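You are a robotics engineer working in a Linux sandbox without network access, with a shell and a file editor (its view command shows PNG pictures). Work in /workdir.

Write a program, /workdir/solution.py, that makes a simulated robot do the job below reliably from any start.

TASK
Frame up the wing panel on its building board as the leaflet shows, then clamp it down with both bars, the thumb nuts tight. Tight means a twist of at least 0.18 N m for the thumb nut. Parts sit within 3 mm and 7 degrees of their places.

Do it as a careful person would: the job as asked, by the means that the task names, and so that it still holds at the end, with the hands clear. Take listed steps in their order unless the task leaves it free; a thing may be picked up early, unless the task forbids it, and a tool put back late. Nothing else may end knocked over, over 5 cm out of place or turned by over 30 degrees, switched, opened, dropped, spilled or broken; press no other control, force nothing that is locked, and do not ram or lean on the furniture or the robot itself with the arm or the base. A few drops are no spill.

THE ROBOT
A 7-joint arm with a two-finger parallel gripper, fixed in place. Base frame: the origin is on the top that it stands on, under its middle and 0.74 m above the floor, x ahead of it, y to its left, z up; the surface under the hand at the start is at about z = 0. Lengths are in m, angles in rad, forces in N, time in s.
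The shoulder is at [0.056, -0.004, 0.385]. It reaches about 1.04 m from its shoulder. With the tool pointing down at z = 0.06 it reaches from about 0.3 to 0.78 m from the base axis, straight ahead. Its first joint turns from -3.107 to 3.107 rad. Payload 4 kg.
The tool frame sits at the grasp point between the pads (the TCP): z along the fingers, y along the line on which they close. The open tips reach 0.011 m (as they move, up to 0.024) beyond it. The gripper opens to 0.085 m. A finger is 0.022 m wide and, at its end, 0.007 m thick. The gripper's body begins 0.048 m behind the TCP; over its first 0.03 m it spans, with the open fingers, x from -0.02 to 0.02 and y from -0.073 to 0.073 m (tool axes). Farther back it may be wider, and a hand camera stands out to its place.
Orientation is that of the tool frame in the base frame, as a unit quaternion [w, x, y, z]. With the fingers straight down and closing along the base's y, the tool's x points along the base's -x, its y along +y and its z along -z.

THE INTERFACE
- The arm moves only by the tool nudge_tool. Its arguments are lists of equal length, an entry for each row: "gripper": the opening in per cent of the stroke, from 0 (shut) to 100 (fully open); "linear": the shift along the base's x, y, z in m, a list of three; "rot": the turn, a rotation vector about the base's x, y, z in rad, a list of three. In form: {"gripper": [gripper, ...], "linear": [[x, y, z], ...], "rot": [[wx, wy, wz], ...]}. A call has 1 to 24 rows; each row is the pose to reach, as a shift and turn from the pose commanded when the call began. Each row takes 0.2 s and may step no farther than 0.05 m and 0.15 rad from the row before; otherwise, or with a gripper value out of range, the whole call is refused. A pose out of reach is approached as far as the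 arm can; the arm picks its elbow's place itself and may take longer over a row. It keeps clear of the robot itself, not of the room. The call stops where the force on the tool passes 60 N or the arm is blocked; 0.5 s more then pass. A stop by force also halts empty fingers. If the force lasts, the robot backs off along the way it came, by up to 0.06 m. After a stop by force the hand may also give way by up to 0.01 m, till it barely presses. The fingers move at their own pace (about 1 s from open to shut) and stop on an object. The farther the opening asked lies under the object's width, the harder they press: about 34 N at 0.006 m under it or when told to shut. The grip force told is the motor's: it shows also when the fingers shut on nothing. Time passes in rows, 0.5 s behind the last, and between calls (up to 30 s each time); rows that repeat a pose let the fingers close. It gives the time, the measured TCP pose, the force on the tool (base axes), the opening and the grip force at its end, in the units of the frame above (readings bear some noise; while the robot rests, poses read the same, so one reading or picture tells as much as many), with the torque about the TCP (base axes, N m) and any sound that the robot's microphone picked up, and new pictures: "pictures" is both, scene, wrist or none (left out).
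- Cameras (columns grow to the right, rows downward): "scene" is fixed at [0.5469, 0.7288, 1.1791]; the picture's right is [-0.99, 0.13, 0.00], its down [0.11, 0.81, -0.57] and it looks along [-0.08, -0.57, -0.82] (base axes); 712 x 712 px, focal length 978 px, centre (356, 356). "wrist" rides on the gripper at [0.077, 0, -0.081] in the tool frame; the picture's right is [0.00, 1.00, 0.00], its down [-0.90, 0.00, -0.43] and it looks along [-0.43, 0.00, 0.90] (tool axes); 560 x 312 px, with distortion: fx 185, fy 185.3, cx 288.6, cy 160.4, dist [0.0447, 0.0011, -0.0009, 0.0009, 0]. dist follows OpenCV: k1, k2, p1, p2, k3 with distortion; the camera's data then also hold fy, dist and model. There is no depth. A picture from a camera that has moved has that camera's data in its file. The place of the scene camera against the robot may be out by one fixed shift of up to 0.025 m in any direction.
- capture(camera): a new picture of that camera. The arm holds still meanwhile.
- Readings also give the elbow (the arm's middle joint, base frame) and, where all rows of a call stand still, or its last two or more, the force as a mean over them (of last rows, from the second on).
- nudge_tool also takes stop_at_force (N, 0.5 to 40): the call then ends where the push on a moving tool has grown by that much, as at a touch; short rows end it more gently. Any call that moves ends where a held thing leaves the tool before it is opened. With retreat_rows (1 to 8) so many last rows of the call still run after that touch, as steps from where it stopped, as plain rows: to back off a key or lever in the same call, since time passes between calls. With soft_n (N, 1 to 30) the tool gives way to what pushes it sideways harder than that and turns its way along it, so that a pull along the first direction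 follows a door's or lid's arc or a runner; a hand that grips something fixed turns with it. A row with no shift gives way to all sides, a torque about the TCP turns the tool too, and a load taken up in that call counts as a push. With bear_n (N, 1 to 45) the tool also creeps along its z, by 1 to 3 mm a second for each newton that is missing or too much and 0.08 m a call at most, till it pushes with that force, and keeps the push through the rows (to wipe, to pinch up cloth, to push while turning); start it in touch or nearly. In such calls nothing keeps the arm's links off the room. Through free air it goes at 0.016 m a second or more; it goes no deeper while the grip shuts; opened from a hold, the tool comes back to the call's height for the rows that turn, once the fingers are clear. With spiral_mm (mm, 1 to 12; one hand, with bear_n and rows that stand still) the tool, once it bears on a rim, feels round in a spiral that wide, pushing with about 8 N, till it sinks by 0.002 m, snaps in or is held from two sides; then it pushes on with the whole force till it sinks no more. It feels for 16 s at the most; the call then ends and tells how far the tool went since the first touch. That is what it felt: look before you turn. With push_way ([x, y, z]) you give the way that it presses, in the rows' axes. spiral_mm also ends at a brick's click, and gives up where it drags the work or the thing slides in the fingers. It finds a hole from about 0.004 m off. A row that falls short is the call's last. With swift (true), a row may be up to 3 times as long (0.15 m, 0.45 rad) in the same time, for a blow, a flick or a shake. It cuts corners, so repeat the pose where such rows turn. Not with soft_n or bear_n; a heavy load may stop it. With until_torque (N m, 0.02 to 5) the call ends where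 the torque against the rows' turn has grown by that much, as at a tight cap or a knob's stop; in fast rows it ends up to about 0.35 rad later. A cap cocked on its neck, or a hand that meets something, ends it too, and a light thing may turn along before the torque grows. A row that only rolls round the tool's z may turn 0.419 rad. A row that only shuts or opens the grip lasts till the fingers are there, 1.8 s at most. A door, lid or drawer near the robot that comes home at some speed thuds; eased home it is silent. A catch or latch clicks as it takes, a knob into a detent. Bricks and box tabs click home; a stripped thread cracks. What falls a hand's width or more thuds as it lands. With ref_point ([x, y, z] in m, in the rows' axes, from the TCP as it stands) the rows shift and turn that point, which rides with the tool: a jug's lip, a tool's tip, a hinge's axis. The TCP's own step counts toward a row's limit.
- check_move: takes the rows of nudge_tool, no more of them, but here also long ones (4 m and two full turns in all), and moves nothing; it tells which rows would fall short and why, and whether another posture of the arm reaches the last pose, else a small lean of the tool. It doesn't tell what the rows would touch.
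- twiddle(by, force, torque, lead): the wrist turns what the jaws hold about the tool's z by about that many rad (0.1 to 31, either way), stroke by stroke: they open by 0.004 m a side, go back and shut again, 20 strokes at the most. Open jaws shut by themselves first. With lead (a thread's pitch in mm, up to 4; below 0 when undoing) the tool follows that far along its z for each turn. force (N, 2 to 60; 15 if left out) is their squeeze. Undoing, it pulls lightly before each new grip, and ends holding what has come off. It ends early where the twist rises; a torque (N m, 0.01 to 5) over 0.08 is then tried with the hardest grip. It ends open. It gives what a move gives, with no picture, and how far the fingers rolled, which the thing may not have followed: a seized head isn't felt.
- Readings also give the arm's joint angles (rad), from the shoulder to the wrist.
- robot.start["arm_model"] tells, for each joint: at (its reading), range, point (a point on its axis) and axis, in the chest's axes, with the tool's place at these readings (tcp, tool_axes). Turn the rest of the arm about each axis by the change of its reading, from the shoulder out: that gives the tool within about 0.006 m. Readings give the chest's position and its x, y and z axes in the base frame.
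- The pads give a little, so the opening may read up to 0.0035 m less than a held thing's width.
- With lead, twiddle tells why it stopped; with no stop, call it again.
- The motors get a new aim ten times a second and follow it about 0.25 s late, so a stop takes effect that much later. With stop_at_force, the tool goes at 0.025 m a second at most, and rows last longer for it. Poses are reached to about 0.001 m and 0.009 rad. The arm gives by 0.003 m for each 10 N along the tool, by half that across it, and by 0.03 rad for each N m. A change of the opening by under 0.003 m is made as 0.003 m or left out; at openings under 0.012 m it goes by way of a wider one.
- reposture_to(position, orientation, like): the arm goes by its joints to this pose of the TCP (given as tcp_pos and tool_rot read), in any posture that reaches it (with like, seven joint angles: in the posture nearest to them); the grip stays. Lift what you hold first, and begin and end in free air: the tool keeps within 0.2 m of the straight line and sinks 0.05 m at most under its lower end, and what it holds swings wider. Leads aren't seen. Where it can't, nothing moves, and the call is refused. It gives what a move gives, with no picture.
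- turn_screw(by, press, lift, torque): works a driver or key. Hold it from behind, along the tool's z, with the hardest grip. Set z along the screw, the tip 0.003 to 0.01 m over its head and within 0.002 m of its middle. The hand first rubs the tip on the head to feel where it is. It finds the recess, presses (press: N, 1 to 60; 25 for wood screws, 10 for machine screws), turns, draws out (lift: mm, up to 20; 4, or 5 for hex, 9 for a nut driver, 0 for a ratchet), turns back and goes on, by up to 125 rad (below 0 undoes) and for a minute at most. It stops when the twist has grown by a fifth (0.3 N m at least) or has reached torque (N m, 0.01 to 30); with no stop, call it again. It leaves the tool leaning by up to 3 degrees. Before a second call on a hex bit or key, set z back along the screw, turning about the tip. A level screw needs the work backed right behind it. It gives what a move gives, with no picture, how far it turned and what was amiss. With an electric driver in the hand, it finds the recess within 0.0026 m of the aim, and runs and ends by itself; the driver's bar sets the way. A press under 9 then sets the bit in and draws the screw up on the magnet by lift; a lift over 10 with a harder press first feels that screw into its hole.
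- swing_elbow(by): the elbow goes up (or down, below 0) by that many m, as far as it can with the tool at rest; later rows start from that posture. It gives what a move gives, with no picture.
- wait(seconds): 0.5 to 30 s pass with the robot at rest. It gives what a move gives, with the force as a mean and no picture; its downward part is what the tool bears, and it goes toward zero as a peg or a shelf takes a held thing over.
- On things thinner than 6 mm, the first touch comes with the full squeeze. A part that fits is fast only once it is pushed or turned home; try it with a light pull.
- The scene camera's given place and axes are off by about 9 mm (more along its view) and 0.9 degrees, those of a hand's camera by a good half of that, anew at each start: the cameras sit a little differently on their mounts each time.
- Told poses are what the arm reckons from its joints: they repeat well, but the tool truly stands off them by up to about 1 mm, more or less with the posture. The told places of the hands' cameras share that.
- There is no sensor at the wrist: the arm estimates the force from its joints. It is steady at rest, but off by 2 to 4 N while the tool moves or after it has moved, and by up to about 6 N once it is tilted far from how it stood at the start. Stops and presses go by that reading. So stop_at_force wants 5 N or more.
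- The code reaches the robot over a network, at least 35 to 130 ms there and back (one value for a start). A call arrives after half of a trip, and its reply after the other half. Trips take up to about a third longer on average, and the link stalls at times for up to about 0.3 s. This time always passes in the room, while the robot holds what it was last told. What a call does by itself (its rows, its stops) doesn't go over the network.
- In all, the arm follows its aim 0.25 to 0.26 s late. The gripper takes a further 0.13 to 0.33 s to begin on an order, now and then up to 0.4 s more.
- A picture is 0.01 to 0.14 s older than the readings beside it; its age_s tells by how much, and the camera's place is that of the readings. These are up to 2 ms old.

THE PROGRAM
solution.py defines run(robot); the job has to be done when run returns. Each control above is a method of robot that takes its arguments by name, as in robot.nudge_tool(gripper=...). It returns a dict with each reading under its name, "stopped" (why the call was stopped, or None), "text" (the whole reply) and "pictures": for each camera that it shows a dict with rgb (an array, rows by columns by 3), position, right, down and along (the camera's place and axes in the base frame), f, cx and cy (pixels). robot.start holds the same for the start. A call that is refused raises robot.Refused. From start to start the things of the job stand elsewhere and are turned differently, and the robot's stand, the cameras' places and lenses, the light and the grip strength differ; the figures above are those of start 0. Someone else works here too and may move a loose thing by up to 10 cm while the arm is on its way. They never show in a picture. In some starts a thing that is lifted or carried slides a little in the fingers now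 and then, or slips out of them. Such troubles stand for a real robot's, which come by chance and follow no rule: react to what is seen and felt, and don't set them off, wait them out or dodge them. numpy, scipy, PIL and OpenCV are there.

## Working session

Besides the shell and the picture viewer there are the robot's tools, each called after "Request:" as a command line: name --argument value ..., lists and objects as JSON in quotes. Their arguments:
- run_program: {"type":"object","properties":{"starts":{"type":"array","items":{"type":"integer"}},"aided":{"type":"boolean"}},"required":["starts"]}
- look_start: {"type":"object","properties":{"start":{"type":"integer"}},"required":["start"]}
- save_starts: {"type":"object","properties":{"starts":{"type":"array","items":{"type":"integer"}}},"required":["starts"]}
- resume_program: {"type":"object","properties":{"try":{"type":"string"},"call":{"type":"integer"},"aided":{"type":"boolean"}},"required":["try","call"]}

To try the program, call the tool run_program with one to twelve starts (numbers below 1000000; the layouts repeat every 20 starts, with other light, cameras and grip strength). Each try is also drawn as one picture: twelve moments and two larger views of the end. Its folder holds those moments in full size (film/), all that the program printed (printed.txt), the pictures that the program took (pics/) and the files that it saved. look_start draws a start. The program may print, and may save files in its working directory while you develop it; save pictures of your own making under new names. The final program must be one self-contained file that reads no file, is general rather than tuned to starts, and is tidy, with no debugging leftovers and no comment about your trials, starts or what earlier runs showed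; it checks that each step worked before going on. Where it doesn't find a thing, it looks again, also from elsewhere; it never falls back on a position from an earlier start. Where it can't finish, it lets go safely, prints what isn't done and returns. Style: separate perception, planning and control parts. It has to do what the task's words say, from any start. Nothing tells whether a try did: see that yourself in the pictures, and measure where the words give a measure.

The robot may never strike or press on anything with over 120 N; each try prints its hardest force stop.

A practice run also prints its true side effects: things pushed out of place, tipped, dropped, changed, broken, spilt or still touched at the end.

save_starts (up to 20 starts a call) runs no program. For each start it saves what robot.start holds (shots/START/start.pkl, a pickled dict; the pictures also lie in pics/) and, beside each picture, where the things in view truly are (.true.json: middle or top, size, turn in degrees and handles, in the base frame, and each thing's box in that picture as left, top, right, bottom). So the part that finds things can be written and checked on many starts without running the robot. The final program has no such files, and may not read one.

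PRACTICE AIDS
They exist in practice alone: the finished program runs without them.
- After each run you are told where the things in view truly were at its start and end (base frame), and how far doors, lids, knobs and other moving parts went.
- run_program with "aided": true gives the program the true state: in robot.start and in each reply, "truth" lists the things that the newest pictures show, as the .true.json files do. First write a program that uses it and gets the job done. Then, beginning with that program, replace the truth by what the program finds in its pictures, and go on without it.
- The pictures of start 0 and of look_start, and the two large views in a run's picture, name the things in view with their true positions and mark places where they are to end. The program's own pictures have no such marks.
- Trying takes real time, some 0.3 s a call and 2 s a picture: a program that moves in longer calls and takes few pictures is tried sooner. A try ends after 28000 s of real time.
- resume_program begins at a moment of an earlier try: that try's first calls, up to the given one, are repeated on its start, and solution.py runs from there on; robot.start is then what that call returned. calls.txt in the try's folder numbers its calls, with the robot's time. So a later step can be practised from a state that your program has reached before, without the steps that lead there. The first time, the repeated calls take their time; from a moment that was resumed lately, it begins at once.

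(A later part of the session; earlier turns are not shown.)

```bash
cd /workdir; cat src/d_planning.py
```

```text
# ======================================================================================
# Planning
# ======================================================================================

class Chain:
    """The arm's kinematics, in the base frame."""

    def __init__(self, start):
        model, chest = start["arm_model"], np.array(start["chest position"])
        self.home = np.array(model["at"])
        self.points, self.axes = np.array(model["point"]) + chest, unit(np.array(model["axis"]))
        self.limits = np.array(model["range"])
        self.tool = pose_from_axes(model["tcp"] + chest, model["tool_axes"])
        self.shoulder = np.r_[self.points[0, :2], self.points[1, 2]]

    def forward(self, joints):
        """The tool's pose, and its motion for a turn of each joint."""
        link, points, axes = np.eye(4), [], []
        for point, axis, angle in zip(self.points, self.axes, joints - self.home):
            points.append(apply(link, point))
            axes.append(link[:3, :3] @ axis)
            link = link @ pose(point, axis * angle) @ pose(-point)
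        tool = link @ self.tool
        return tool, np.vstack([np.cross(axes, tool[:3, 3] - points).T, np.transpose(axes)])

    def posture(self, goal):
        """Joint angles with the elbow up that bring the tool to a pose, or None."""
        bearing = heading_of(apply(goal, WRIST) - self.shoulder)
        heading, tilt = heading_and_tilt(goal)
        joints = np.array([bearing, 0.8, 0, 1.8, 0, 0.6 - norm(tilt), wrapped(heading - bearing)])
        for _ in range(80):
            tool, slopes = self.forward(joints)
            miss = np.r_[goal[:3, 3] - tool[:3, 3], turn_of(goal @ inv(tool))]
            if norm(miss) < 1e-3:
                return joints
            step = slopes.T @ np.linalg.solve(slopes @ slopes.T + 1e-4 * np.eye(6), miss)
            joints = np.clip(joints + step / max(1, norm(step) / 0.4), *(self.limits.T * 0.98))
        return None


def misfit(part, seat):
    """How far a part is from a seat, as a share of what is allowed."""
    kind = part.kind
    if kind is NUT:
        return max(norm(part.middle - seat.middle) / SEAT_PLAY,
                   np.arccos(min(part.pose[2, 2], 1)) / SEAT_TURN)
    offsets = [inv(seat.pose) @ part.pose @ twin for twin in kind.symmetries]
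    return min(max(norm(apply(offset, kind.ends) - kind.ends, axis=1).max() / SEAT_PLAY,
                   norm(offset[:3, 3]) / (0.75 * SEAT_PLAY), norm(turn_of(offset)) / SEAT_TURN)
               for offset in offsets)


def grip_on(stance, spot, heading, lean):
    """The tool's pose on a part in a stance: the pads down to a spot, leaning along themselves."""
    depth = stance.height / 2 - spot[2]
    sine, cosine = abs(np.sin(lean)) + 1e-9, np.cos(lean)
    inset = (min(depth / sine, FINGER_WIDTH) * cosine - depth * sine / cosine) / 2
    low_side = -X if lean > 0 else X
    corner = tool_pose(spot, heading) @ pose(inset * low_side, lean * Y)
    return corner @ pose(-FINGER_WIDTH / 2 * low_side - tip_reach(stance.width) * Z)


def showing(seat, grip):
    """A pose near a seat in which the camera sees the held part's near end against plain ground."""
    kind = seat.kind
    at = pose((60 * MM if kind is TIP_BLOCK else -10 * MM * np.sign(seat.middle[0]), 0, 45 * MM))
    at = at @ seat.pose
    if kind in RIBS:
        eye = apply(at @ grip, EYE)
        end = min(apply(at, kind.ends), key=lambda end: norm(end - eye))
        behind = end + (end - eye) * (end[2] - 24 * MM) / (eye[2] - end[2])
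        at = pose((np.sign(end[1]) * 41 * MM - behind[1]) * Y) @ at
    return at @ grip


# A place for the pads on a part: the frame that the hand is square to, the fingertips' spot and the
# hand's heading in it, the opening to come with, and how awkward the place is.
Bite = namedtuple("Bite", "frame spot heading opening cost")
# grip is the tool's pose in the frame of the held part; pick is its pose as the fingers shut.
Grasp = namedtuple("Grasp", "grip pick bite")


class NoGrasp(Trouble):
    """The part cannot be taken from where it lies."""


# How far the pads may be from their usual place on a part: slides along it, the most skew across
# it, and leans along it.
Leeway = namedtuple("Leeway", "slides skew leans", defaults=[np.arange(-50, 51, 2.5)])
EXACT = Leeway(both_ways(0, 3, 6, 12, 24, 38), 9)
LOOSE = Leeway(EXACT.slides + both_ways(18, 30, 44, 60, 100, 140, 156, 168), 72)
COARSE = Leeway(both_ways(0, 24, 44, 168), 9, both_ways(0, 10, 20, 35, 50))
# Pads that take a flat rib by its edges keep hold of it only near its nose.
RIB_NOSE = Leeway([-20, -25, -30, -35], 20)


class Clutter:
    """What stands round a part, and where that leaves the fingers room."""

    SPARES = np.array([11, 7, 4]) * MM

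    def __init__(self, plates, obstacles, others):
        self.ground = Solids(TABLE + BOARD[:1] + plates)
        self.things = Solids(BOARD[1:] + obstacles + solids_of(others))
        self.all = Solids(BOARD + plates + obstacles + solids_of(others))
        self.parts = Solids(BOARD[1:2] + solids_of(others))

    def admits(self, tool, opening):
        opening = round(opening, 3)
        fingers = finger_prisms(opening)
        return (self.things.gap(fingers, tool) > 0.3 * MM and self.ground.gap(fingers, tool) > -2 * MM
                and self.parts.gap(jaw_prisms(opening), tool) > 0)

    @staticmethod
    def places(part, stance, leeway):
        """The hand's headings on a part, slides along it, and skews to it.

        Skewed pads turn a part square to themselves, unless they near the diagonal of its section.
        """
        kind, level = part.kind, part.pose @ stance.turn
        is_round = kind is NUT and stance.width > stance.height
        headings = heading_of(kind.axis) + np.arange(0, 180, 15 if is_round else 180) * DEG
        tipped = np.arctan2(level[2, :3] @ np.cross(Z, kind.axis), level[2, 2]) / DEG
        most = np.clip(79 - np.arctan2(stance.width, stance.height) / DEG, 20, None)
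        skews = np.r_[both_ways(0, 3, 6, 9), -np.sign(tipped) * np.arange(
            12, min(abs(tipped) + 3, most, leeway.skew + 1), 3)]
        slides = np.array([0] if kind is NUT else leeway.slides)
        return itertools.product(headings, slides * MM, skews * DEG)

    @staticmethod
    def spans(kind, stance, slide, skew):
        """Spots for the fingertips at a place on a part, the deepest first, and the width there."""
        spot = stance.hold + slide * kind.axis
        if abs(spot @ kind.axis) > kind.length / 2 - 6 * MM:
            return
        if stance is kind.upright and abs(skew) < 10 * DEG:
            yield spot, stance.width
            return
        points = apply(inv(stance.turn @ pose(turn=skew * kind.axis)), kind.points)
        section = points[np.abs((points - spot) @ kind.axis) < FINGER_WIDTH / 2]
        low, size = section.min(axis=0), np.ptp(section, axis=0)
        spot[kind.across] = (low + size / 2)[kind.across]
        for rise in (0, size[2] / 3) if abs(skew) < 30 * DEG else (MM,):
            yield np.r_[spot[:2], low[2] - MM + rise], size[kind.across]

    def bites(self, part, stance, leeway):
        """The places where the pads have room to take a part by the sides it has in a stance."""
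        kind = part.kind
        favourite = (0, 0, 24, -24)[part.balks % 4] * MM
        for heading, slide, skew in self.places(part, stance, leeway):
            frame = part.pose @ stance.turn @ pose(turn=skew * kind.axis)
            spans = self.spans(kind, stance, slide, skew) if frame[2, 2] > np.cos(58 * DEG) else ()
            for rank, (spot, width) in enumerate(spans):
                point = apply(frame, spot)
                spot[2] += np.clip(self.ground.top_at(point) - MM - point[2], 0, stance.height / 2)
                tool = frame @ grip_on(stance, spot, heading, 0)
                if self.admits(tool, width + self.SPARES[-1]):
                    spare = next(spare for spare in self.SPARES if self.admits(tool, width + spare))
                    cost = abs(slide - favourite) / MM + 10 * rank + 5 * abs(skew) / DEG
                    yield Bite(frame, spot, heading, width + spare, cost)

    def clears_hand(self, tool):
        return min(solids.gap(HAND_BODY, tool) for solids in (self.ground, self.things)) > 3 * MM

    def has_room(self, part):
        return any(self.bites(part, part.stance, EXACT))


class Workspace:
    """Which poses the hand can take over the table, and the ways between them."""

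    SPAN = 0.256, 0.725
    ROLL = 2.6
    TRAVEL_HEIGHT, APPROACH = 0.1, 0.03
    HUB = 0.08 * Y
    SIGHT = np.array([-np.sin(10 * DEG), 0, np.cos(10 * DEG)])

    def __init__(self, chain, board, leaflet):
        self.shoulder = apply(inv(board), chain.shoulder)
        self.leaflet, self.plates, self.rails = leaflet, [], []
        self.fixtures = Solids(placed(ROBOT_STAND, inv(board)) + backdrop(*leaflet))

    def clutter(self, others):
        return Clutter(self.plates, self.rails + backdrop(*self.leaflet), others)

    def is_on_table(self, point):
        foot, end = self.leaflet
        return point[1] < foot - 5 * MM or point[0] > end

    def stretch(self, tool):
        """The wrist's distance and bearing from the shoulder, and the hand's roll on the arm."""
        wrist = apply(tool, WRIST) - self.shoulder
        bearing = heading_of(wrist)
        return norm(wrist), bearing, wrapped(heading_and_tilt(tool)[0] - bearing)

    def reaches(self, tool):
        span, _, roll = self.stretch(tool)
        return self.SPAN[0] < span < self.SPAN[1] and abs(roll) < self.ROLL

    def is_clear(self, tool, opening, margin):
        return self.fixtures.gap(HAND_BODY + finger_prisms(opening), tool) > margin

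    def viewpoint(self, target, heading, tilt, distance):
        """A pose that looks at a target, as near to a heading and tilt as the arm can, or None."""
        outward = np.cross(-Z, direction(heading_of(target - self.shoulder)))
        options = itertools.product(np.arange(-40, 66, 5), np.arange(-150, 181, 30), (0, 0.04, 0.1))
        for lean, turn, back in sorted(options, key=lambda o: abs(o[0]) + abs(o[1]) / 4 + 300 * o[2]):
            tool = tool_pose(target, heading + turn * DEG, tilt + lean * DEG * outward)
            tool = tool @ pose(-EYE - (distance + back) * self.SIGHT)
            if (tool[2, 3] > self.TRAVEL_HEIGHT and self.reaches(tool)
                    and self.is_clear(tool, STROKE, 18 * MM)):
                return tool
        return None

    def unfolded(self, tool, least_span=SPAN[0]):
        """A pose moved outward, if need be, to where the wrist is so far from the shoulder."""
        wrist = apply(tool, WRIST) - self.shoulder
        missing = np.sqrt(max(least_span ** 2 - wrist[2] ** 2, 0)) - norm(wrist[:2])
        return pose(max(missing, 0) * direction(heading_of(wrist))) @ tool

    def sweep(self, start, goal, last_joint):
        """Poses from start to goal: straight, unless that would fold or wind up the arm."""
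        (span, bearing, roll), (end_span, end_bearing, end_roll) = map(self.stretch, (start, goal))
        (heading, tilt), (_, end_tilt) = map(heading_and_tilt, (start, goal))
        if abs(roll) > self.ROLL - 0.4 and abs(last_joint) > 1.5:
            roll = last_joint + wrapped(roll - last_joint)
        turn = end_roll - roll + wrapped(end_bearing - bearing)
        shift = goal[:3, 3] - start[:3, 3]
        count = int(max(norm(shift) / 0.036, (abs(turn) + norm(end_tilt - tilt)) / 0.1)) + 1
        least_span = min(span, end_span, self.SPAN[0] + 0.01)
        poses = []
        for share in np.arange(1, count) / count:
            tool = tool_pose(start[:3, 3] + share * shift, heading + share * turn,
                             tilt + share * (end_tilt - tilt))
            poses.append(self.unfolded(tool, least_span))
        return poses + [goal]

    def hub(self, height, roll=0.0):
        """An easy pose over the board."""
        return tool_pose(self.HUB + height * Z, heading_of(self.HUB - self.shoulder) + roll)

    def route(self, start, goal, opening, last_joint, load=None):
        """Poses that lead up from the start, across and down to the goal.

        The load is a held part, with its pose in the tool's frame.
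        """
        def is_clear(tool):
            return self.is_clear(tool, opening, 2 * MM) and (
                load is None or self.fixtures.gap(load.kind.prisms, tool @ load.pose) > 2 * MM)

        for height in self.TRAVEL_HEIGHT + np.arange(0, 0.26, 0.05):
            first, last = (raised(tool, max(height - tool[2, 3], 0)) for tool in (start, goal))
            hub = self.hub(max(height, last[2, 3]), self.stretch(last)[2])
            direct = self.sweep(first, last, last_joint)
            for across in (direct, self.sweep(first, hub, last_joint) + self.sweep(hub, last, 0)):
                if all(map(is_clear, across[1:])):
                    eased = [raised(start, rise) for rise in (8 * MM, 20 * MM)
                             if start[2, 3] + rise < first[2, 3]]
                    return [*eased, first, *across, goal]
        raise Setback("there is no clear way for the hand")

    def can_work(self, tool, opening, margin):
        """Whether the hand can get to a pose from the free air over it, and back there."""
        tools = [tool] + [moved_to(tool, np.r_[at[:2, 3], self.TRAVEL_HEIGHT])
                          for at in (tool, backed(tool, self.APPROACH))]
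        return (all(map(self.reaches, tools))
                and all(self.is_clear(at, round(opening, 3), margin) for at in tools))

    def suits(self, tool, opening, clutter):
        """Whether the hand can work at a pose, with the fingers so far open."""
        return (self.can_work(tool, opening, 3 * MM) and clutter.admits(tool, opening)
                and clutter.clears_hand(tool))

    def grasps(self, part, stance, clutter, leeway):
        """The grasps that can take a part by the sides it has in a stance, the handiest first."""
        options = []
        for bite in clutter.bites(part, stance, leeway):
            for heading in (bite.heading, bite.heading + np.pi):
                roll = self.stretch(bite.frame @ tool_pose(bite.spot, heading))[2]
                options += [(bite.cost + 4 * abs(roll) + abs(lean), bite, heading, lean)
                            for lean in leeway.leans]
        for _, bite, heading, lean in sorted(options, key=lambda option: option[0]):
            grip = grip_on(stance, bite.spot, heading, lean * DEG)
            if self.suits(bite.frame @ grip, bite.opening, clutter):
                yield Grasp(stance.turn @ grip, bite.frame @ grip, bite)

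    def grasp(self, part, stance, others, goals, leeway):
        """A grasp that can take the part and leave it at one of the goals; and that goal."""
        clutter = self.clutter(others)
        for grasp in self.grasps(part, stance, clutter, leeway) if goals else ():
            for goal in goals:
                if self.suits(goal @ grasp.grip, stance.width + 4 * MM, clutter):
                    return grasp, goal
        raise NoGrasp(f"the {part.kind.name} cannot be taken from where it lies")

    @staticmethod
    def pressers(part):
        """Poses in which the shut fingertips bear on a part, upright or leaning from the leaflet."""
        kind, along = part.kind, unit(part.axis * FLAT)
        top = apply(part.pose, kind.corners * (1 - kind.axis))[:, 2].max()
        tips = np.array([(x, y, tip_reach(0) / MM) for x in (-11, 11) for y in (-7, 7)]) * MM
        for tilt, slide, side, quarters in itertools.product(
                (0, 15, 30), (0, 15, -15, 30, -30), (0, 0.5, -0.5), (0, 2, 1, 3)):
            spot = np.r_[part.middle[:2], top - 1.5 * MM] + slide * MM * part.axis
            spot += side * part.stance.width * np.cross(Z, along)
            tool = tool_pose(spot, heading_of(along) + quarters * np.pi / 2, tilt * DEG * X)
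            corners = apply(tool, tips)
            yield pose(spot - corners[corners[:, 2] < corners[:, 2].min() + MM].mean(axis=0)) @ tool

    def drags(self, part, others):
        """Ways to slide a part under the shut fingertips: their pose on it, and a shift.

        The shortest that bring the part to where it can be taken come first.
        """
        kind, clutter = part.kind, self.clutter(others)
        tightest = min(clutter.all.gap(kind.prisms, part.pose), 0) - MM
        along = unit(part.axis * FLAT)

        def can_press(tool):
            return clutter.all.gap(finger_prisms(0), tool) > MM / 2 and self.can_work(tool, 0, 3 * MM)

        pressers, options = list(filter(can_press, self.pressers(part))), []
        for way in (np.cross(Z, along), np.cross(along, Z), along, -along):
            free, roomy, option = pressers, 0, None
            for shift in np.outer(np.r_[3:30:3, 30:160:6], way * MM):
                moved = Part(kind, pose(shift) @ part.pose)
                free = list(itertools.dropwhile(lambda tool: not can_press(pose(shift) @ tool), free))
                if roomy == 3 or not free or clutter.all.gap(kind.prisms, moved.pose) < tightest:
                    break
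                roomy += any(self.grasps(moved, moved.stance, clutter, COARSE))
                option = (-roomy, norm(shift) if roomy else -norm(shift)), free[0], shift
            options += [option] if option else []
        return [option[1:] for option in sorted(options, key=lambda option: option[0])]

    def clearings(self, kind, others):
        """Spots on the table, in easy reach, where a part can lie: frames with x along it.

        A long part lies along the board. A short one lies across the arm, which can then take it
        either way round.
        """
        things = self.clutter(others).all
        room = [box((-kind.length / 2 / MM, kind.length / 2 / MM), (-15, 15), (1, 60))]
        points = ground_grid((0.05, 0.04), (0.45, 0.21), 35 * MM).reshape(-1, 3)
        for point in sorted(points, key=lambda point: abs(norm((point - self.shoulder)[:2]) - 0.45)):
            bearing = heading_of(point - self.shoulder)
            spot = pose(point, (0 if kind.is_long else bearing + np.pi / 2) * Z)
            tools = [tool_pose(point, heading_of(way * spot[:3, 0])) for way in (1, -1)]
            if (min(things.gap(room, spot), self.fixtures.gap(room, spot)) > 20 * MM
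                    and any(self.can_work(tool, STROKE, 10 * MM) for tool in tools)):
                yield spot

    def props(self, part, others):
        """Poses for a part on its side in which a finger can get under it, the handiest first.

        A rib has its nose on the board's near edge, and a spar lies across the combs. Other strips
        lie along that edge, stand out over one end of the board, and must not roll toward the edge.
        """
        kind, stance, length = part.kind, part.stance, part.kind.length / MM
        if kind in RIBS:
            places = [(x, BOARD_Y[0] - 30, BOARD_TOP, 180) for x in range(-190, 191, 20)]
        elif kind in SPARS:
            places = [(np.mean(POST_STATIONS), 41, COMB_TOP, yaw) for yaw in (0, 180)]
        else:
            y = PIN_Y - (COLLAR_WIDTH + stance.width / MM) / 2 - 1.2
            section = apply(inv(stance.turn), kind.corners - kind.balance)
            base = section[section[:, 2] < section[:, 2].min() + 0.1 * MM, 1]
            places = [(x, y, BOARD_TOP, yaw) for yaw, way in ((0, 1), (180, -1))
                      if (way * base).min() < -2 * MM
                      for x in np.add(BOARD_X, np.array([1, -1]) * (length / 2 - 45))]
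        rests = [pose(np.array(place) * MM + stance.height / 2 * Z, yaw * DEG * Z) @ inv(stance.turn)
                 for *place, yaw in places]
        things, clutter = Solids(placed(POSTS) + solids_of(others)), self.clutter(others)
        options = []
        for rest in sorted(rests, key=lambda at: abs(norm(at[:3, 3] - self.shoulder) - 0.6)):
            if (len(options) < 4 and things.gap(kind.prisms, rest) > (15 * MM if kind in RIBS else 0)
                    and self.fixtures.gap(kind.prisms, rest) > 15 * MM):
                grasps = self.grasps(Part(kind, rest), kind.upright, clutter, LOOSE)
                options += [(grasp.bite.cost // 20, rest) for grasp in itertools.islice(grasps, 1)]
        return [rest for _, rest in sorted(options, key=lambda option: option[0])]

    def ramp(self, upper_side, slope):
        """Two poses high over the table: one pointing down, and one with the fingers sloping up.

        In the second, the pad on the given side of the tool's y lies over the other one.
        """
        bearing = np.arcsin(-self.shoulder[1] / 0.77)
        bearing = np.pi - bearing if self.shoulder[0] > 0 else bearing
        outward, foot = direction(bearing), self.shoulder * FLAT
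        heading = bearing + upper_side * np.pi / 2
        tilt = (np.pi / 2 + slope) * np.cross(-Z, outward)
        return (tool_pose(foot + 0.5 * outward + 0.25 * Z, heading),
                tool_pose(foot + 0.77 * outward + 0.33 * Z, heading, tilt))
```

```bash
cd /workdir; cat src/g_builder.py src/h_run.py
```

```text
class Builder:
    """Puts the parts in their seats, one by one."""

    HOVER = 24 * MM
    ATTEMPTS, PATIENCE = 20, 3000
    # Where to aim, across and along a part, each time that it does not go in.
    PROBES = np.array([(0, 0), (0, 1.5), (0, -1.5), (1, 0), (-1, 0), (0, 0), (1.5, 1), (-1.5, -1),
                       (-1.5, 1), (1.5, -1), (0, 3), (0, -3)]) * MM
    TIP_SLIDE, RIB_SLIDE = 6.5 * MM, 8.5 * MM
    # Rolls and heights from which to let a part tumble.
    TUMBLES = [(roll * DEG, height * MM) for height in (18, 32) for roll in (50, -50)]
    THREAD, PITCH, TORQUE = 6.5 * MM, 1.0, 0.3

    def __init__(self, robot):
        self.arm = Arm(robot)
        self.lookout = Lookout(self.arm)
        self.seated, self.tight = {}, set()
        self.tumbles = itertools.cycle(self.TUMBLES)

    def build(self):
        self.lookout.survey()
        for seat in SEATS:
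            self.install(seat)
        self.review()

    def is_done(self, part, seat):
        return misfit(part, seat) < 1 and (seat.kind is not NUT or seat in self.tight)

    def review(self):
        """Looks the panel over once more, and strikes off any part that has left its seat."""
        views = self.lookout.views_of(self.lookout.board_looks())
        for seat, part in list(self.seated.items()):
            fit = rest_fit(part, best_views(part, views, 7), self.lookout.others(part), 3 * MM)
            if fit.support < 0.4 or misfit(fit.part, seat) > 2:
                del self.seated[seat]

    def choose(self, seat):
        """The loose part of the seat's kind to go on with.

        One that lies on the frame comes first, then one that stands ready. Of those that block one
        another, the fallen one is dealt with.
        """
        lookout = self.lookout
        loose = [p for p in lookout.parts if p.kind is seat.kind and p not in self.seated.values()]
        if not loose:
            loose = [lookout.search(seat, lookout.parts)]
            lookout.parts += loose

        def rank(part):
            has_room = self.arm.space.clutter(lookout.others(part)).has_room(part)
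            return (not is_over_board(part.middle), not has_room, has_room != (part.pose[2, 2] > 0.95),
                    norm(part.middle - seat.middle))

        return min(loose, key=rank)

    def install(self, seat):
        probes = itertools.cycle(self.PROBES)
        between_combs = POST_STATIONS[0] <= round(seat.middle[0] / MM) <= POST_STATIONS[1]
        put_in = (self.screw_on if seat.kind is NUT else
                  self.slot_in if between_combs else self.start_in)
        for _ in range(self.ATTEMPTS):
            if self.arm.reading["time_s"] > self.PATIENCE:
                break
            part = self.choose(seat)
            try:
                try:
                    put_in(part, seat, probes)
                except NoGrasp:
                    self.rearrange(part)
            except Setback:
                self.let_go()
            self.lookout.locate(part)
            if self.is_done(part, seat):
                part.pose, self.seated[seat] = seat.pose, part
                return
        raise Trouble(f"the {seat.kind.name} would not go home")

    def withdraw(self, opening):
        """Opens the fingers and lifts them clear."""
        self.arm.set_opening(opening)
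        self.arm.rise_to(Workspace.TRAVEL_HEIGHT)

    def let_go(self):
        """Sets down whatever the fingers still hold, and lifts them clear."""
        arm = self.arm
        for _ in range(3):
            with contextlib.suppress(Setback):
                if arm.is_holding:
                    arm.touch(raised(arm.tool, tip_reach(0) - arm.tool[2, 3]), 8)
                self.withdraw(arm.width + 7 * MM if arm.is_holding else arm.opening)
                return

    def pick(self, part, stance, goals, leeway):
        """Takes up a part so that it can go to one of the goals; gives the grip and that goal."""
        arm, lookout, kind = self.arm, self.lookout, part.kind
        grasp, goal = arm.space.grasp(part, stance, lookout.others(part), goals, leeway)
        arm.straighten()
        arm.opening = round(grasp.bite.opening, 3)
        part.balks += 1
        arm.travel(backed(grasp.pick, Workspace.APPROACH))
        spread = np.r_[[2 * MM] * 2, 0.3 * MM, [0.2 * DEG] * 2, 2 * MM / max(kind.length, 0.1)]
        spread[kind.along] /= 20 if kind.is_long else 1
        fit = fit_part(part, [lookout.view()], lookout.others(part), spread, 
                       axes=part.stance.turn[:3, :3])
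        if fit.support < 0.5 or fit.matches < 10:
            raise Setback("the part is not where it was")
        pick = fit.part.pose @ inv(part.pose) @ grasp.pick
        part.pose = fit.part.pose
        arm.settle_at(backed(pick, 0.02))
        if arm.touch(pick) > 2 * MM:
            raise Setback("the fingers met something on the way")
        if stance.height < 4 * MM:
            arm.bottom_out(5 * MM)
        arm.set_opening(0)
        slip = apply(inv(pick), arm.tool[:3, 3])
        if stance is not part.stance and arm.width > stance.width + 2 * MM:
            arm.follow([raised(arm.tool, 8 * MM)], step=3 * MM, settle=3)
        if not arm.is_holding or stance is kind.upright and not -4.5 * MM < arm.width - stance.width < 2 * MM:
            arm.follow([pick], step=3 * MM)
            self.withdraw(round(grasp.bite.opening, 3))
            raise Setback("the fingers did not shut on the part")
        part.balks = 0
        return grasp.grip @ pose((slip[0], 0, slip[2])), goal

    def held(self, part, grip):
        """The grip, with any slide or turn between the pads that the camera shows."""
        arm, kind = self.arm, part.kind
        view, others = self.lookout.view(), self.lookout.others(part)
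        spread = np.r_[0.1 * MM + 3 * MM * kind.axis, [0.02 * DEG] * 3]
        if kind is NUT:
            spread[kind.across] = 3 * MM
        if kind is TIP_BLOCK:
            spread[[kind.across, 5]] = 0.4 * MM, 1.5 * DEG
        fits = [fit_part(Part(kind, arm.tool @ inv(grip) @ pose(slide * kind.axis)), [view], others,
                         spread, (9, 5, 2.5)) for slide in (0, -5 * MM, 5 * MM)]
        fit = max(fits, key=lambda fit: worth_of(fit) + 0.03 * (fit is fits[0]))
        return inv(fit.part.pose) @ arm.tool if fit.matches >= 10 else grip

    @contextlib.contextmanager
    def holding(self, part, goals):
        """Takes a part to just over one of the goals; gives the tool's pose for that goal.

        A short part is first looked at in the fingers. When the block ends, the part is let go.
        """
        arm, kind = self.arm, part.kind
        grip, goal = self.pick(part, kind.upright, goals, EXACT)
        try:
            if not kind.is_long:
                arm.travel(arm.space.unfolded(showing(Part(kind, goal), grip)), Part(kind, inv(grip)))
                grip = self.held(part, grip)
            else:
                arm.travel(raised(goal @ grip, self.HOVER), Part(kind, inv(grip)))
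            if not arm.is_holding:
                raise Setback("the fingers are empty")
            yield goal @ grip
        finally:
            part.pose = arm.tool @ inv(grip)
        self.withdraw(kind.width + 7 * MM)
        if misfit(part, Part(kind, goal)) < 1.5:
            part.pose = goal

    def lower(self, tool, probes, perch, depth=0.0):
        """Lowers the held part, and tries here and there while it perches so high up."""
        arm = self.arm
        along = direction(heading_and_tilt(tool)[0])
        for across_by, along_by in itertools.islice(probes, 5):
            aim = pose(across_by * np.cross(Z, along) + along_by * along) @ tool
            arm.rise_to(aim[2, 3] + self.HOVER - MM, step=8 * MM)
            arm.settle_at(raised(aim, self.HOVER))
            arm.touch(raised(aim, -depth), 12)
            if arm.tool[2, 3] < aim[2, 3] + perch:
                return

    def slot_in(self, part, seat, probes):
        """Lowers a strip, a rib or a bar to the bottom of its slots, or over its posts."""
        with self.holding(part, [seat.pose @ twin for twin in part.kind.symmetries]) as tool:
            self.lower(tool, probes, (3.5 if part.kind.is_long else 6) * MM, 2 * MM)

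    def start_in(self, part, seat, probes):
        """Starts a part in its slots and lets it slide home.

        This is for parts outside the combs, where any pressure would lever the spars out.
        """
        slide = self.TIP_SLIDE if part.kind is TIP_BLOCK else self.RIB_SLIDE
        with self.holding(part, [raised(seat.pose, slide)]) as tool:
            self.lower(tool, [next(probes) / 2], 0)
        part.pose = seat.pose

    def screw_on(self, part, seat, probes):
        """Slips a nut over its stud, down to where the thread takes, and tightens it."""
        start = raised(seat.pose, self.THREAD)
        if norm((part.middle - seat.middle)[:2]) > 3 * MM or part.middle[2] > start[2, 3] + 3 * MM:
            goals = [start @ pose(turn=angle * Z) for angle in np.arange(0, 360, 30) * DEG]
            with self.holding(part, goals) as tool:
                self.lower(tool, probes, 4 * MM)
        if self.tighten(seat):
            part.pose = seat.pose
            self.tight.add(seat)

    def tighten(self, seat):
        """Turns a nut down until it stands still against the torque; tells whether it got there."""
        arm, opening = self.arm, NUT.width + 9 * MM
        heading = heading_of(seat.middle - arm.space.shoulder)
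        tool = seat.pose @ grip_on(NUT.upright, 0 * Z, heading, 0)
        stops = 0
        for _ in range(8):
            arm.opening = opening
            arm.straighten()
            arm.travel(raised(tool, self.HOVER))
            arm.settle_at(tool)
            turned, stopped = arm.twiddle(by=15, lead=self.PITCH, torque=self.TORQUE,
                                          force=40 if stops else 15)
            if arm.width < NUT.width:
                raise Setback("the fingers have lost the nut")
            stops += stopped
            if stops > 3 or stops > 1 and stopped and turned < 1:
                break
        self.withdraw(opening)
        return stops > 1

    def rearrange(self, part):
        """Brings a part that has fallen badly a step nearer to standing upright in the open."""
        kind, stance = part.kind, part.stance
        if stance is kind.upright:
            ways = []
        elif kind.height > kind.width and stance.width > stance.height:
            ways = [self.prop]
        else:
            ways = [self.topple if stance.width > 3 * stance.height else self.tumble]
        for way in (self.stand_up, *ways, self.lay_out):
            with contextlib.suppress(NoGrasp):
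                return way(part)
        return self.drag(part)

    def berths(self, part, stance, roll=0.0, drop=0.0):
        """Poses for a part in a stance at bare spots; rolled further, and higher up, if asked."""
        kind = part.kind
        rest = pose((stance.height / 2 + drop) * Z, roll * kind.axis) @ inv(stance.turn)
        return [spot @ pose(turn=(kind.along * np.pi / 2 + yaw) * Z) @ rest
                for spot in self.lookout.clearings(part) for yaw in (0, np.pi)]

    @contextlib.contextmanager
    def carrying(self, part, grip):
        """Gives the held part as a load, and notes where the hand has it when the block ends."""
        try:
            yield Part(part.kind, inv(grip))
        finally:
            part.pose = self.arm.tool @ inv(grip)

    def set_down(self, part, grip, goal, squares=True):
        """Puts the held part down at a goal; the fingers may shut once more to stand it square."""
        arm = self.arm
        with self.carrying(part, grip) as load:
            arm.travel(raised(goal @ grip, self.HOVER), load)
            arm.touch(raised(goal @ grip, -8 * MM), 8)
        part.pose, opening = goal, arm.width + (9 if arm.is_holding else 40) * MM
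        if squares:
            arm.set_opening(opening)
            arm.set_opening(0)
        self.withdraw(opening)

    def stand_up(self, part):
        """Takes a part by its proper sides, however awkwardly, and stands it on a bare spot."""
        upright = part.kind.upright
        self.set_down(part, *self.pick(part, upright, self.berths(part, upright), LOOSE))

    def shift(self, part, goals):
        """Takes a part as it lies, and lays it the same way up at one of the goals."""
        leeway = RIB_NOSE if part.kind in RIBS and part.stance.width > part.stance.height else LOOSE
        self.set_down(part, *self.pick(part, part.stance, goals, leeway), squares=False)

    def lay_out(self, part):
        self.shift(part, self.berths(part, part.stance))

    def prop(self, part):
        self.shift(part, self.arm.space.props(part, self.lookout.others(part)))

    def tumble(self, part):
        """Lets a stubby part, or one on edge, fall over onto another side at a bare spot."""
        stance, (roll, drop) = part.stance, next(self.tumbles)
        if stance.height > stance.width:
            roll, drop = 40 * DEG * np.sign(turn_of(stance.turn) @ part.kind.axis), 12 * MM
        grip, goal = self.pick(part, stance, self.berths(part, stance, roll, drop), LOOSE)
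        with self.carrying(part, grip) as load:
            self.arm.travel(raised(goal @ grip, self.HOVER), load)
            self.arm.follow([goal @ grip], step=8 * MM)
        self.arm.set_opening(self.arm.width + 16 * MM)
        self.arm.follow([backed(goal @ grip, 2 * Workspace.APPROACH)], step=15 * MM)
        part.pose = moved_to(goal, np.r_[goal[:2, 3], stance.height / 2])

    def topple(self, part):
        """Turns a flat part a quarter over, by letting it tip on the lower pad of a raised hand.

        If it cannot be taken squarely and in balance, it is first just laid on a bare spot.
        """
        arm, kind, stance = self.arm, part.kind, part.stance
        grip, goal = self.pick(part, stance, self.berths(part, stance), LOOSE)
        tool = goal @ grip
        if (tool[2, 2] > -0.99 or abs(arm.width - stance.width) > 1.5 * MM
                or abs((grip[:3, 3] - kind.balance) @ kind.axis) > 7 * MM):
            return self.set_down(part, grip, goal, squares=False)
        side = 1 if grip[2, 1] > 0 else -1
        down, sloping = arm.space.ramp(side, np.arctan2(stance.height, stance.width) + 9 * DEG)
        with self.carrying(part, grip) as load:
            arm.travel(down, load)
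            arm.travel(sloping)
            arm.set_opening(max(np.hypot(stance.width, stance.height) + 5 * MM, 14 * MM))
            arm.set_opening(0)
            arm.travel(down)
        turned = pose(turn=np.pi / 2 * unit(np.cross(side * tool[:3, 1], Z))) @ goal
        goal = moved_to(turned, np.r_[goal[:2, 3], stance.width / 2])
        return self.set_down(part, inv(goal) @ tool, goal)

    def drag(self, part):
        """Slides a part along under the fingertips, to where there is room to take it."""
        arm = self.arm
        drags = arm.space.drags(part, self.lookout.others(part))
        if not drags:
            raise Trouble(f"the {part.kind.name} is stuck where the fingers cannot get at it")
        tool, shift = drags[part.balks // 2 % len(drags)]
        part.balks += 1
        arm.opening = 0.0
        arm.travel(raised(tool, self.HOVER))
        arm.touch(raised(tool, -6 * MM), 8)
        arm.follow([pose(shift) @ arm.tool], step=3 * MM, bear_n=6, push_way=[0, 0, -1])
        part.pose = pose(shift) @ part.pose
        self.withdraw(0)


def run(robot):
    builder = Builder(robot)
    try:
        builder.build()
    except (Trouble, robot.Refused) as trouble:
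        print(f"Stopped: {trouble}.")
        with contextlib.suppress(Trouble, robot.Refused):
            builder.let_go()
    undone = [seat.kind.name for seat in SEATS if seat not in builder.seated]
    print(f"Not done: {', '.join(undone)}." if undone else "The panel is framed up and clamped down.")
```

```bash
cd /workdir/dev; cat m2.py d7.py rv.py t66.py t55.py; ls; ls ../tries 2>/dev/null | tail -15; ls ..
```

```text
# ---------------- dev ----------------
import re, pickle, os, sys, time, traceback
def _f(x): return '%.1f'%x
np.set_printoptions(formatter={'float':_f},linewidth=200)
LOG=open('log.txt','w'); SHOTS=[]; STATE={}
def say(*a):
    with np.printoptions(formatter={'float':_f},linewidth=200): print(*a,file=LOG,flush=True)
NAMES={'trailing edge':'trailing edge strip','leading edge':'leading edge strip','tip block':'wing tip block'}
def truth_of(part,reading):
    t=reading.get('truth')
    if not t: return None
    t=t['things'] if isinstance(t,dict) else t
    TB=STATE['TB']; L=[(apply(inv(TB),x['centre']),x['yaw']-np.degrees(heading_of(TB[:3,0])),x['tilt']) for x in t if x['name']==NAMES.get(part.kind.name,part.kind.name)]
    return min(L,key=lambda x:norm(x[0]-part.middle)) if L else None
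def vs(part,at=None):
    at=part.pose if at is None else at
    t=truth_of(Part(part.kind,at),STATE.get('cap',{}))
    if t is None or part.kind in(BAR,NUT) and 0: return ''
    return 'true-est [%.1f %.1f %.1f] yaw %.1f tilt %.1f'%(*(t[0]-at[:3,3])*1000,(t[1]-np.degrees(heading_of(at[:3,0]))+90)%180-90,t[2])
def tw(m): 
    t=twist_of(m); return np.r_[t[:3]*1000,np.degrees(t[3:])]
def wrap(cls,name,after):
    f=getattr(cls,name) if cls else globals()[name]
    def g(*a,**k):
        r=f(*a,**k); after(r,*a,**k); return r
    setattr(cls,name,g) if cls else globals().__setitem__(name,g)
def brief(r): return ' | '.join(l for l in r['text'].split(chr(10)) if not re.match('(time_s|tool_rot|joint|elbow|chest|grasp_f|truth|truly)',l))[:600]
class Spy:
    def __init__(s,r): s.r=r; s.start=r.start; s.Refused=r.Refused; s.n=0
    def __getattr__(s,n):
        def f(**k):
            r=getattr(s.r,n)(**k); s.n+=1; STATE['n']=s.n
            if n=='capture': STATE['cap']=r
            elif r['stopped'] and 'stop_at_force' not in k or n in('twiddle','reposture_to'): say('   !',n,r['stopped'],brief(r) if n=='twiddle' else '')
            return r
        return f
def spy(B):
    def shot(r,*a,**k): SHOTS.append((STATE.get('tag'),('wrist',*r),STATE['cap'].get('truth'),[(p.kind.name,p.pose) for p in B.lookout.parts]))
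    wrap(Arm,'shoot',shot)
    def fitted(r,guess,views,*a,**k):
        who=sys._getframe(2).f_code.co_name
        if who not in('survey','identify','<listcomp>','rest_fit','best_guess','steady_fit','slid_fit','refit','held','review') and sys._getframe(3).f_code.co_name!='survey': say('   fit',who,'#%d'%(len(SHOTS)-1),'%.2f %d'%(r.support,r.matches),tw(inv(guess.pose)@r.part.pose),vs(r.part))
    def fitted2(r,g): say('   fit locate','#%d'%(len(SHOTS)-1),'%.2f %d'%(r.support,r.matches),tw(r.part.pose),'stance',[s is r.part.stance for s in g.kind.stances].index(True),vs(r.part))
    wrap(None,'fit_part',fitted); wrap(None,'refit',lambda r,g,*a: (fitted2(r,g)))
    wrap(Arm,'touch',lambda r,a,goal,*x,**k: say('   touch',(a.tool-goal)[:3,3]*1000,np.array(a.reading['force']),'stop' if a.reading['stopped'] else '','call',STATE['n']))
    wrap(Arm,'settle_at',lambda r,a,goal: say('   settled',tw(pose(-goal[:3,3])@a.tool@inv(goal)@pose(goal[:3,3]))))
    wrap(Workspace,'grasp',lambda r,s,p,*a,**k: say('   grasp',p.middle*1000,None if r[0] is None else np.r_[r[0].grip[:3,3]*1000,np.degrees(heading_and_tilt(r[0].pick)[0]),np.degrees(heading_and_tilt(r[0].pick)[1][:2]),r[0].bite.opening*1000,r[0].bite.cost]))
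    wrap(None,'misfit',lambda r,p,s: sys._getframe(2).f_code.co_name=='holding' or say('   misfit %.1f x'%(r*3),tw(inv(s.pose)@p.pose),'| seat',vs(p,s.pose)))
    wrap(Lookout,'search',lambda r,*a: say('   SEARCH',tw(r.pose)))
    wrap(Arm,'set_opening',lambda r,a,o: o==0 and say('   shut %.1f'%(a.width*1000)))
    wrap(Lookout,'clearings',lambda r,*a: say('   CLEARING',r[0][:2,3]*1000,len(r)))
    wrap(Workspace,'drags',lambda r,w,p,o: say('   DRAG balks',p.balks,*[(x[0][:3,3]*1000,x[1][:2]*1000) for x in r]))
    wrap(Arm,'travel',lambda r,a,g,*x: g[2,3]>0.24 and g[2,2]>0 and (say('   ramp joints',np.degrees(a.joints),'t',a.reading['time_s'])))
    wrap(Builder,'held',lambda r,b,p,g: say('   held #%d'%(len(SHOTS)-1),tw(g@inv(r)),vs(p,b.arm.tool@inv(r))))
    for n in ('stand_up','prop','tumble','topple','drag','lay_out'):
        def ann(n,f):
            def g(b,p): 
                k=len(SHOTS)
                try: return f(b,p)
                except NoGrasp: k=None; raise
                finally: k is None or say('   WAY',n)
            return g
        setattr(Builder,n,ann(n,getattr(Builder,n)))
    ini=Setback.__init__
    def dropped(s,*a): ini(s,*a); say('   DROPPED',*a,'call',STATE.get('n'))
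    Setback.__init__=dropped
    f=Builder.install
    def install(s,seat):
        i=SEATS.index(seat); STATE['tag']=i; dump(B,'state%d.pkl'%i); say(i,seat.kind.name,'call',STATE.get('n'),'t',s.arm.reading['time_s']); f(s,seat)
    Builder.install=install
def dump(B,name):
    c=B.arm.calibration
    pickle.dump(dict(cal={k:v for k,v in c.__dict__.items() if k!='chain'},leaflet=B.arm.space.leaflet,home=STATE.get('home'),parts=[(p.kind.name,p.pose,p in B.seated.values()) for p in B.lookout.parts],aim=B.arm.aim,opening=B.arm.opening,start={k:v for k,v in STATE['start'].items() if k not in('pictures','truth')},TB=STATE['TB'],n=STATE.get('n')),open(name,'wb'))
def restore(B,name):
    d=pickle.load(open(name,'rb')); K={s.kind.name:s.kind for s in SEATS}; a=B.arm
    a.chain=Chain(d['start']); a.calibration=Calibration(a.chain,None); a.calibration.__dict__.update(d['cal']); a.space=Workspace(a.chain,a.calibration.board,d['leaflet'])
    a.aim,a.opening=d['aim'],d['opening']; STATE.update(TB=d['TB'],start=d['start'])
    B.arm.opening=round(B.arm.width,3)
    for n,p,s in d['parts']:
        B.lookout.parts.append(Part(K[n],p)); s and B.seated.__setitem__(min(SEATS,key=lambda q:norm(q.middle-p[:3,3])+(q.kind is not K[n])),B.lookout.parts[-1])
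    STATE['home']=d['home']; a.space.plates,a.space.rails=racks_under([Part(K[n],p) for n,p in d['home']])
    S=pickle.load(open(os.path.dirname(name)+'/shots.pkl','rb'))
    S=[s for s in S if s[0] is None]; SHOTS.extend(S)
    B.lookout.table_views=[View(Shot(*s[1][1:]),a.calibration) for s in S if s[1][0]=='wrist'][:27]
def run(robot):
    robot=Spy(robot); B=Builder(robot); spy(B); STATE['start']=robot.start; first=0
    try:
        num=int(re.search(r'start(\d+)',os.getcwd()).group(1))
        if RESUME: run_,name,first=RESUME[num]; restore(B,'/workdir/runs/%s_start%d/state%s.pkl'%(run_,num,name))
        else:
            B.lookout.survey(); sys.path.insert(0,'/workdir/dev'); cal=robot.start.get('truth') and __import__('cal')
            STATE['TB']=cal.Wof(num%20)@pose([0.0042,-0.1731,0]) if robot.start.get('truth') else B.arm.calibration.board
            STATE['home']=[(p.kind.name,p.pose) for p in B.lookout.parts]
            say('found',len(B.lookout.parts),'leaflet',np.array(B.arm.space.leaflet)*1000,'board',tw(inv(STATE['TB'])@B.arm.calibration.board))
        DEV(B,first)
    except Exception as e:
        say(''.join(traceback.format_tb(e.__traceback__)[-4:]),repr(e)); print('FAILED at',STATE.get('tag'),repr(e))
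    finally:
        pickle.dump(SHOTS,open('shots.pkl','wb'))
        if B.arm.space: STATE.setdefault('TB',np.eye(4)); dump(B,'stateend.pkl')
RESUME=None
def DEV(B,first):
    t0=time.time(); f=Arm._take
    def guard(*a):
        if time.time()-t0>3000: raise RuntimeError('wall clock')
        return f(*a)
    Arm._take=guard
    for seat in SEATS[first:]:
        try: B.install(seat)
        except (Trouble,B.arm.robot.Refused) as e:
            say(''.join(traceback.format_tb(e.__traceback__)[-3:]),'GAVEUP',repr(e)); print('GAVE UP',STATE['tag'],repr(e)); dump(B,'statefail%d.pkl'%STATE['tag']); B.let_go(); return
    say('20 review'); STATE['tag']=20
    wrap(None,'rest_fit',lambda r,g,*x: say('   review',g.kind.name,'%.2f %d'%(r.support,r.matches),tw(inv(g.pose)@r.part.pose),vs(g)))
    B.review(); print('seated',len(B.seated),'t',B.arm.reading['time_s'])
# load a run of the real program
import pickle,cv2,numpy as np,os
from wing import *
from show import sheet
np.set_printoptions(precision=2,suppress=True,linewidth=200)
K={s.kind.name:s.kind for s in SEATS}
class Run:
    def __init__(s,name):
        s.name=name; d=s.state=pickle.load(open(f'/workdir/runs/{name}/stateend.pkl','rb'))
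        s.chain=Chain(d['start']); s.cal=Calibration(s.chain,None); s.cal.__dict__.update(d['cal']); s.TB=d['TB']
        s.S=pickle.load(open(f'/workdir/runs/{name}/shots.pkl','rb')); s._v={}
        if isinstance(s.cal.white,dict): s.cal.white=s.cal.white['wrist']
        s.space=Workspace(s.chain,s.cal.board,d['leaflet'])
        s.space.plates,s.space.rails=racks_under([Part(K[n],p) for n,p in d.get('home') or next(x[3] for x in s.S if x[3])])
    def view(s,i):
        if i not in s._v: s._v[i]=View(Shot(*s.S[i][1][1:]),s.cal)
        return s._v[i]
    def parts(s,i): return [Part(K[n],p) for n,p in s.S[i][3]]
    def truth(s,i):
        t=s.S[i][2]; t=t['things'] if isinstance(t,dict) else t
        return [(x['name'],apply(inv(s.TB),x['centre'])*1000,x['yaw']-np.degrees(heading_of(s.TB[:3,0])),x['tilt']) for x in t]
def tw(m):
    t=twist_of(m); return np.r_[t[:3]*1000,np.degrees(t[3:])]
def overlay(view,part,others,scale=3,reach=2.5,centre=None,size=None,paint=False):
    im=view.picture['rgb']
    if paint: im=np.dstack([np.clip(view.paints[part.kind.paint]*600+60,0,255).astype(np.uint8)]*3)
    im=cv2.resize(im,None,fx=scale,fy=scale,interpolation=cv2.INTER_CUBIC).copy()
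    o=Outline(view,part,Surroundings(others,part.kind.paint))
    if len(o.points):
        pl,sh,_=o.measure(part.pose,reach); px=view.project(apply(part.pose,o.points))[0]
        out=unit(view.project(apply(part.pose,o.points+0.2*MM*o.outward))[0]-px)
        for p,d,s_,n in zip(px,pl,sh,out):
            a=((p+0.5)*scale-0.5); b=((p+d*n+0.5)*scale-0.5)
            cv2.circle(im,tuple(np.int32(a*8)),10,(0,200,0) if s_ else (255,0,255),-1,cv2.LINE_AA,3)
            if s_: cv2.line(im,tuple(np.int32(a*8)),tuple(np.int32(b*8)),(255,0,0),1,cv2.LINE_AA,3)
    if centre is not None:
        c=(view.project(np.array(centre))[0]*scale).astype(int); w,h=size
        im=cv2.copyMakeBorder(im,h,h,w,w,0)[np.clip(c[1],0,im.shape[0])+h//2:,np.clip(c[0],0,im.shape[1])+w//2:][:h,:w]
    return im
from rv import *
out=[]
for name,i in (('032_100',108),('032_101',113),('032_108',108),('032_104',108)):
    R=Run(name.replace('_','_start')); v=R.view(i); P=R.parts(i); me=[p for p in P if p.kind is TIP_BLOCK][0]; O=[p for p in P if p is not me]
    g,goal=R.space.grasp(me,TIP_BLOCK.upright,O,[raised(SEATS[15].pose,0.0065)],EXACT)
    kind=TIP_BLOCK
    spread = np.r_[0.1 * MM + 3 * MM * kind.axis, [0.02 * DEG] * 3]; spread[[kind.across, 5]] = 0.4 * MM, 1.5 * DEG
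    at=v.tool@inv(g.grip)
    for slide in (0,-5*MM,5*MM):
        f=fit_part(Part(kind,at@pose(slide*kind.axis)),[v],O,spread,(9,5,2.5)); print(name,slide,tw(inv(at)@f.part.pose),f.support,f.matches,worth_of(f))
    out.append(overlay(v,Part(kind,at),O,4,5,at[:3,3],(420,620)))
cv2.imwrite('../v/a.png',np.hstack(out)[...,::-1])
# replay all recorded locates with the present refit
from rv import *
import re,sys,time
N={'trailing edge':'trailing edge strip','leading edge':'leading edge strip','tip block':'wing tip block','bar':'clamp bar'}
for name in sys.argv[1:]:
    name=name.replace('_','_start'); R=Run(name); kind=None; out=[]; n=0; t0=time.time(); last=None
    for l in open(f'/workdir/runs/{name}/log.txt'):
        m=re.match(r'\d+ ([a-z ]+?) +call',l)
        if m: kind=K[m.group(1)]
        m=re.match(r'   fit locate #(\d+) ([\d.]+) (\d+) \[([^\]]*)\](.*)',l)
        if m and float(m.group(2))*min(int(m.group(3))/25,1)>0.65:
            k=int(m.group(1)); t=np.array(m.group(4).split(),float); p=Part(kind,pose(t[:3]/1000,t[3:]*DEG))
            if k+1>=len(R.S) or k>215 and '48' in name or last is not None and norm(last-p.middle)<0.002: continue
            last=p.middle
            P=R.parts(k+1); me=min((q for q in P if q.kind is kind),key=lambda q:norm(q.middle-p.middle)); O=[q for q in P if q is not me]
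            V=[R.view(i) for i in range(k-(3 if kind.is_long else 1),k+1)]; G=R.space.clutter(O).ground
            for off in (0,0.025) if kind.is_long and not is_over_board(p.middle) else (0,):
                f=refit(Part(kind,p.pose@pose(off*kind.axis)),V,O,G); n+=1
                d=min((tw(inv(p.pose)@f.part.pose@s) for s in kind.symmetries),key=lambda d:norm(d[3:]))
                if norm(d[:3])>2 or norm(d[3:])>12 or worth_of(f)<0.65 or not is_possible(f.part,O): out.append('%d %s off %.0f %s->%.2f %s %s | %s'%(k,kind.name[:6],off*1000,m.group(2),worth_of(f),is_possible(f.part,O),np.round(d),m.group(5)[8:60]))
            R._v={}
    print(name,n,'%.0fs'%(time.time()-t0),*out[:12],sep='\n   ',flush=True)
__pycache__
an.py
ba1.py
base.py
build.sh
cal.py
cal004.pkl
cal006.pkl
d1.py
d2.py
d3.py
d4.py
d5.py
d6.py
d7.py
e1.py
e10.py
e11.py
e12.py
e13.py
e14.py
e15.py
e16.py
e17.py
e2.py
e3.py
e4.py
e5.py
e6.py
e7.py
e8.py
e9.py
ed.py
ev.py
geo.py
held.pkl
kin.py
lib1.py
m1.py
m2.py
mk.sh
planfit.py
rv.py
scenecams.pkl
scn.pkl
scn.py
show.py
src019
src022
src027
src028
src029
src032
st.sh
sv.py
t1.py
t10.py
t11.py
t12.py
t13.py
t14.py
t15.py
t2.py
t20.py
t21.py
t22.py
t23.py
t24.py
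t25.py
t26.py
t3.py
t30.py
t31.py
t32.py
t33.py
t34.py
t35.py
t36.py
t37.py
t38.py
t39.py
t4.py
t40.py
t41.py
t42.py
t43.py
t44.py
t45.py
t46.py
t47.py
t48.py
t5.py
t50.py
t51.py
t52.py
t53.py
t54.py
t55.py
t56.py
t6.py
t60.py
t61.py
t62.py
t63.py
t64.py
t65.py
t66.py
t67.py
t7.py
t8.py
t9.py
vw.py
wing.py
__pycache__
dev
pics
runs
shots
solution.py
src
start0
tri.py
v
```

```bash
cd /workdir/dev; cat st.sh ed.py; ./st.sh 032_start100 15 40 | cut -c1-220; echo ------; ./st.sh 032_start104 18 90 | cut -c1-200
```

```text
#!/bin/bash
# st.sh run step : the log of one step
awk -v s="$2" '/^[0-9]+ [a-z]/{on=($1==s)} on' /workdir/runs/$1/log.txt | grep -v "settled\|^  File\|^    \+[a-z~^]\|^Trace" | sed 's/tcp_pos.*| torque/torque/; s/| stopped.*//; s/true-est/T-E/' | cut -c1-${3:-150}
def sub(f,a,b):
    f='/workdir/src/'+f if '/' not in f else f
    s=open(f).read(); assert s.count(a)==1,(f,a,s.count(a)); open(f,'w').write(s.replace(a,b))
def between(f,a,b,new):
    f='/workdir/src/'+f if '/' not in f else f
    s=open(f).read(); i=s.index(a); j=s.index(b,i) if b else len(s); open(f,'w').write(s[:i]+new+s[j:])
15 tip block call 384 t 547.0
   grasp [262.3 170.3 16.6] [-0.0 22.9 2
   fit pick #107 0.96 87 [0.0 -0.0 0.0 0
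   touch [0.1 -0.7 -0.6] [0.7 -2.3 -0.8]
   shut 36.0
   held #108 [0.1 10.0 -0.0 0.0 -0.0 1.0
   touch [-0.4 0.5 -0.2] [-0.9 -1.4 -1.7
   fit locate #111 0.92 155 [183.1 -5.5 
   misfit 13.5 x [3.7 -8.4 4.3 0.2 19.7 
   grasp [183.1 -5.5 31.3] [-0.0 22.9 24
   fit pick #112 0.91 43 [0.7 -0.4 0.0 -
   touch [-0.4 0.3 0.3] [-0.7 -0.3 -1.4]
   shut 0.0
   DROPPED the fingers did not shut on t
   fit locate #115 0.74 94 [173.8 -5.0 3
   misfit 13.7 x [-5.6 -7.9 3.6 -0.9 28.
   grasp [173.8 -5.0 30.6] [-0.0 11.8 24
   fit pick #116 0.77 44 [0.5 0.2 0.1 -0
   touch [-0.7 -0.2 0.2] [0.2 -1.4 -0.8]
   shut 0.0
   DROPPED the fingers did not shut on t
   fit locate #119 0.65 111 [162.3 -6.5 
   fit locate #125 0.63 64 [161.5 -6.0 3
   fit locate #127 0.55 32 [138.6 17.0 3
   fit locate #133 0.68 70 [161.9 -6.0 3
   SEARCH [161.9 -6.0 32.5 -0.1 19.2 -0.
   misfit 27.3 x [-17.5 -8.9 5.5 -0.1 19
   grasp [161.9 -6.0 32.5] [-0.0 16.9 24
   fit pick #134 0.81 46 [0.4 -0.6 -0.0 
   touch [-0.4 -0.2 -0.3] [-0.5 -1.2 -0.
   shut 0.0
   DROPPED the fingers did not shut on t
   fit locate #137 0.49 70 [151.4 -4.8 3
   fit locate #143 0.45 21 [98.6 15.5 33
   fit locate #149 0.72 71 [147.9 -8.1 3
   SEARCH [147.9 -8.1 33.4 -1.9 14.8 5.3
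   misfit 45.3 x [-31.5 -11.0 6.4 -1.9 1
   grasp [147.9 -8.1 33.4] [-0.0 46.0 23
   fit pick #150 0.80 43 [0.3 -0.3 0.1 -
   touch [0.5 -0.7 -0.6] [1.5 -1.1 -0.4]
   shut 0.0
   DROPPED the fingers did not shut on t
   fit locate #153 0.44 58 [155.1 -9.8 4
   fit locate #159 0.82 70 [166.8 -14.6 
   SEARCH [166.8 -14.6 26.5 -8.9 12.3 -1
   misfit 34.7 x [-12.6 -17.5 -0.5 -8.9 
   CLEARING [475.0 145.0] 4
   CLEARING [475.0 145.0] 4
   DRAG balks 4
   WAY drag
 GAVEUP Trouble('the tip block is stuck 
------
18 thumb nut call 479 t 651.5
   grasp [285.4 279.2 6.6] [0.0 -0.8 22.1 -1.9 0.1 2.5 36.5 0.0]
   fit pick #132 0.82 31 [-0.3 -0.1 -0.0 -0.0 0.0 -0.0] 
   touch [-0.7 -0.1 -0.7] [-2.3 1.3 1.1]  call 484
   shut 25.5
   held #133 [0.3 0.1 -0.0 -0.0 -0.0 0.0] 
   touch [0.2 0.3 0.3] [-0.1 1.2 0.0]  call 495
   ! twiddle None torque: [-0.22, 0.16, -0.24] | width: 0.0359 | fingers rolled: 14.992 | 
   ! twiddle None torque: [-0.24, -0.25, -0.39] | width: 0.0364 | fingers rolled: 14.992 |
   ! twiddle the twist at the wrist rose to the torque asked for torque: [-0.38, 0.1, -0.2
   ! twiddle the twist at the wrist rose to the torque asked for torque: [-0.14, -0.13, -0
   fit locate #136 1.00 45 [-130.0 84.5 51.7 -0.0 0.0 0.4] stance 0 
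   misfit 0.5 x [0.0 -0.5 0.2 -0.0 0.0 0.4] | seat 
```

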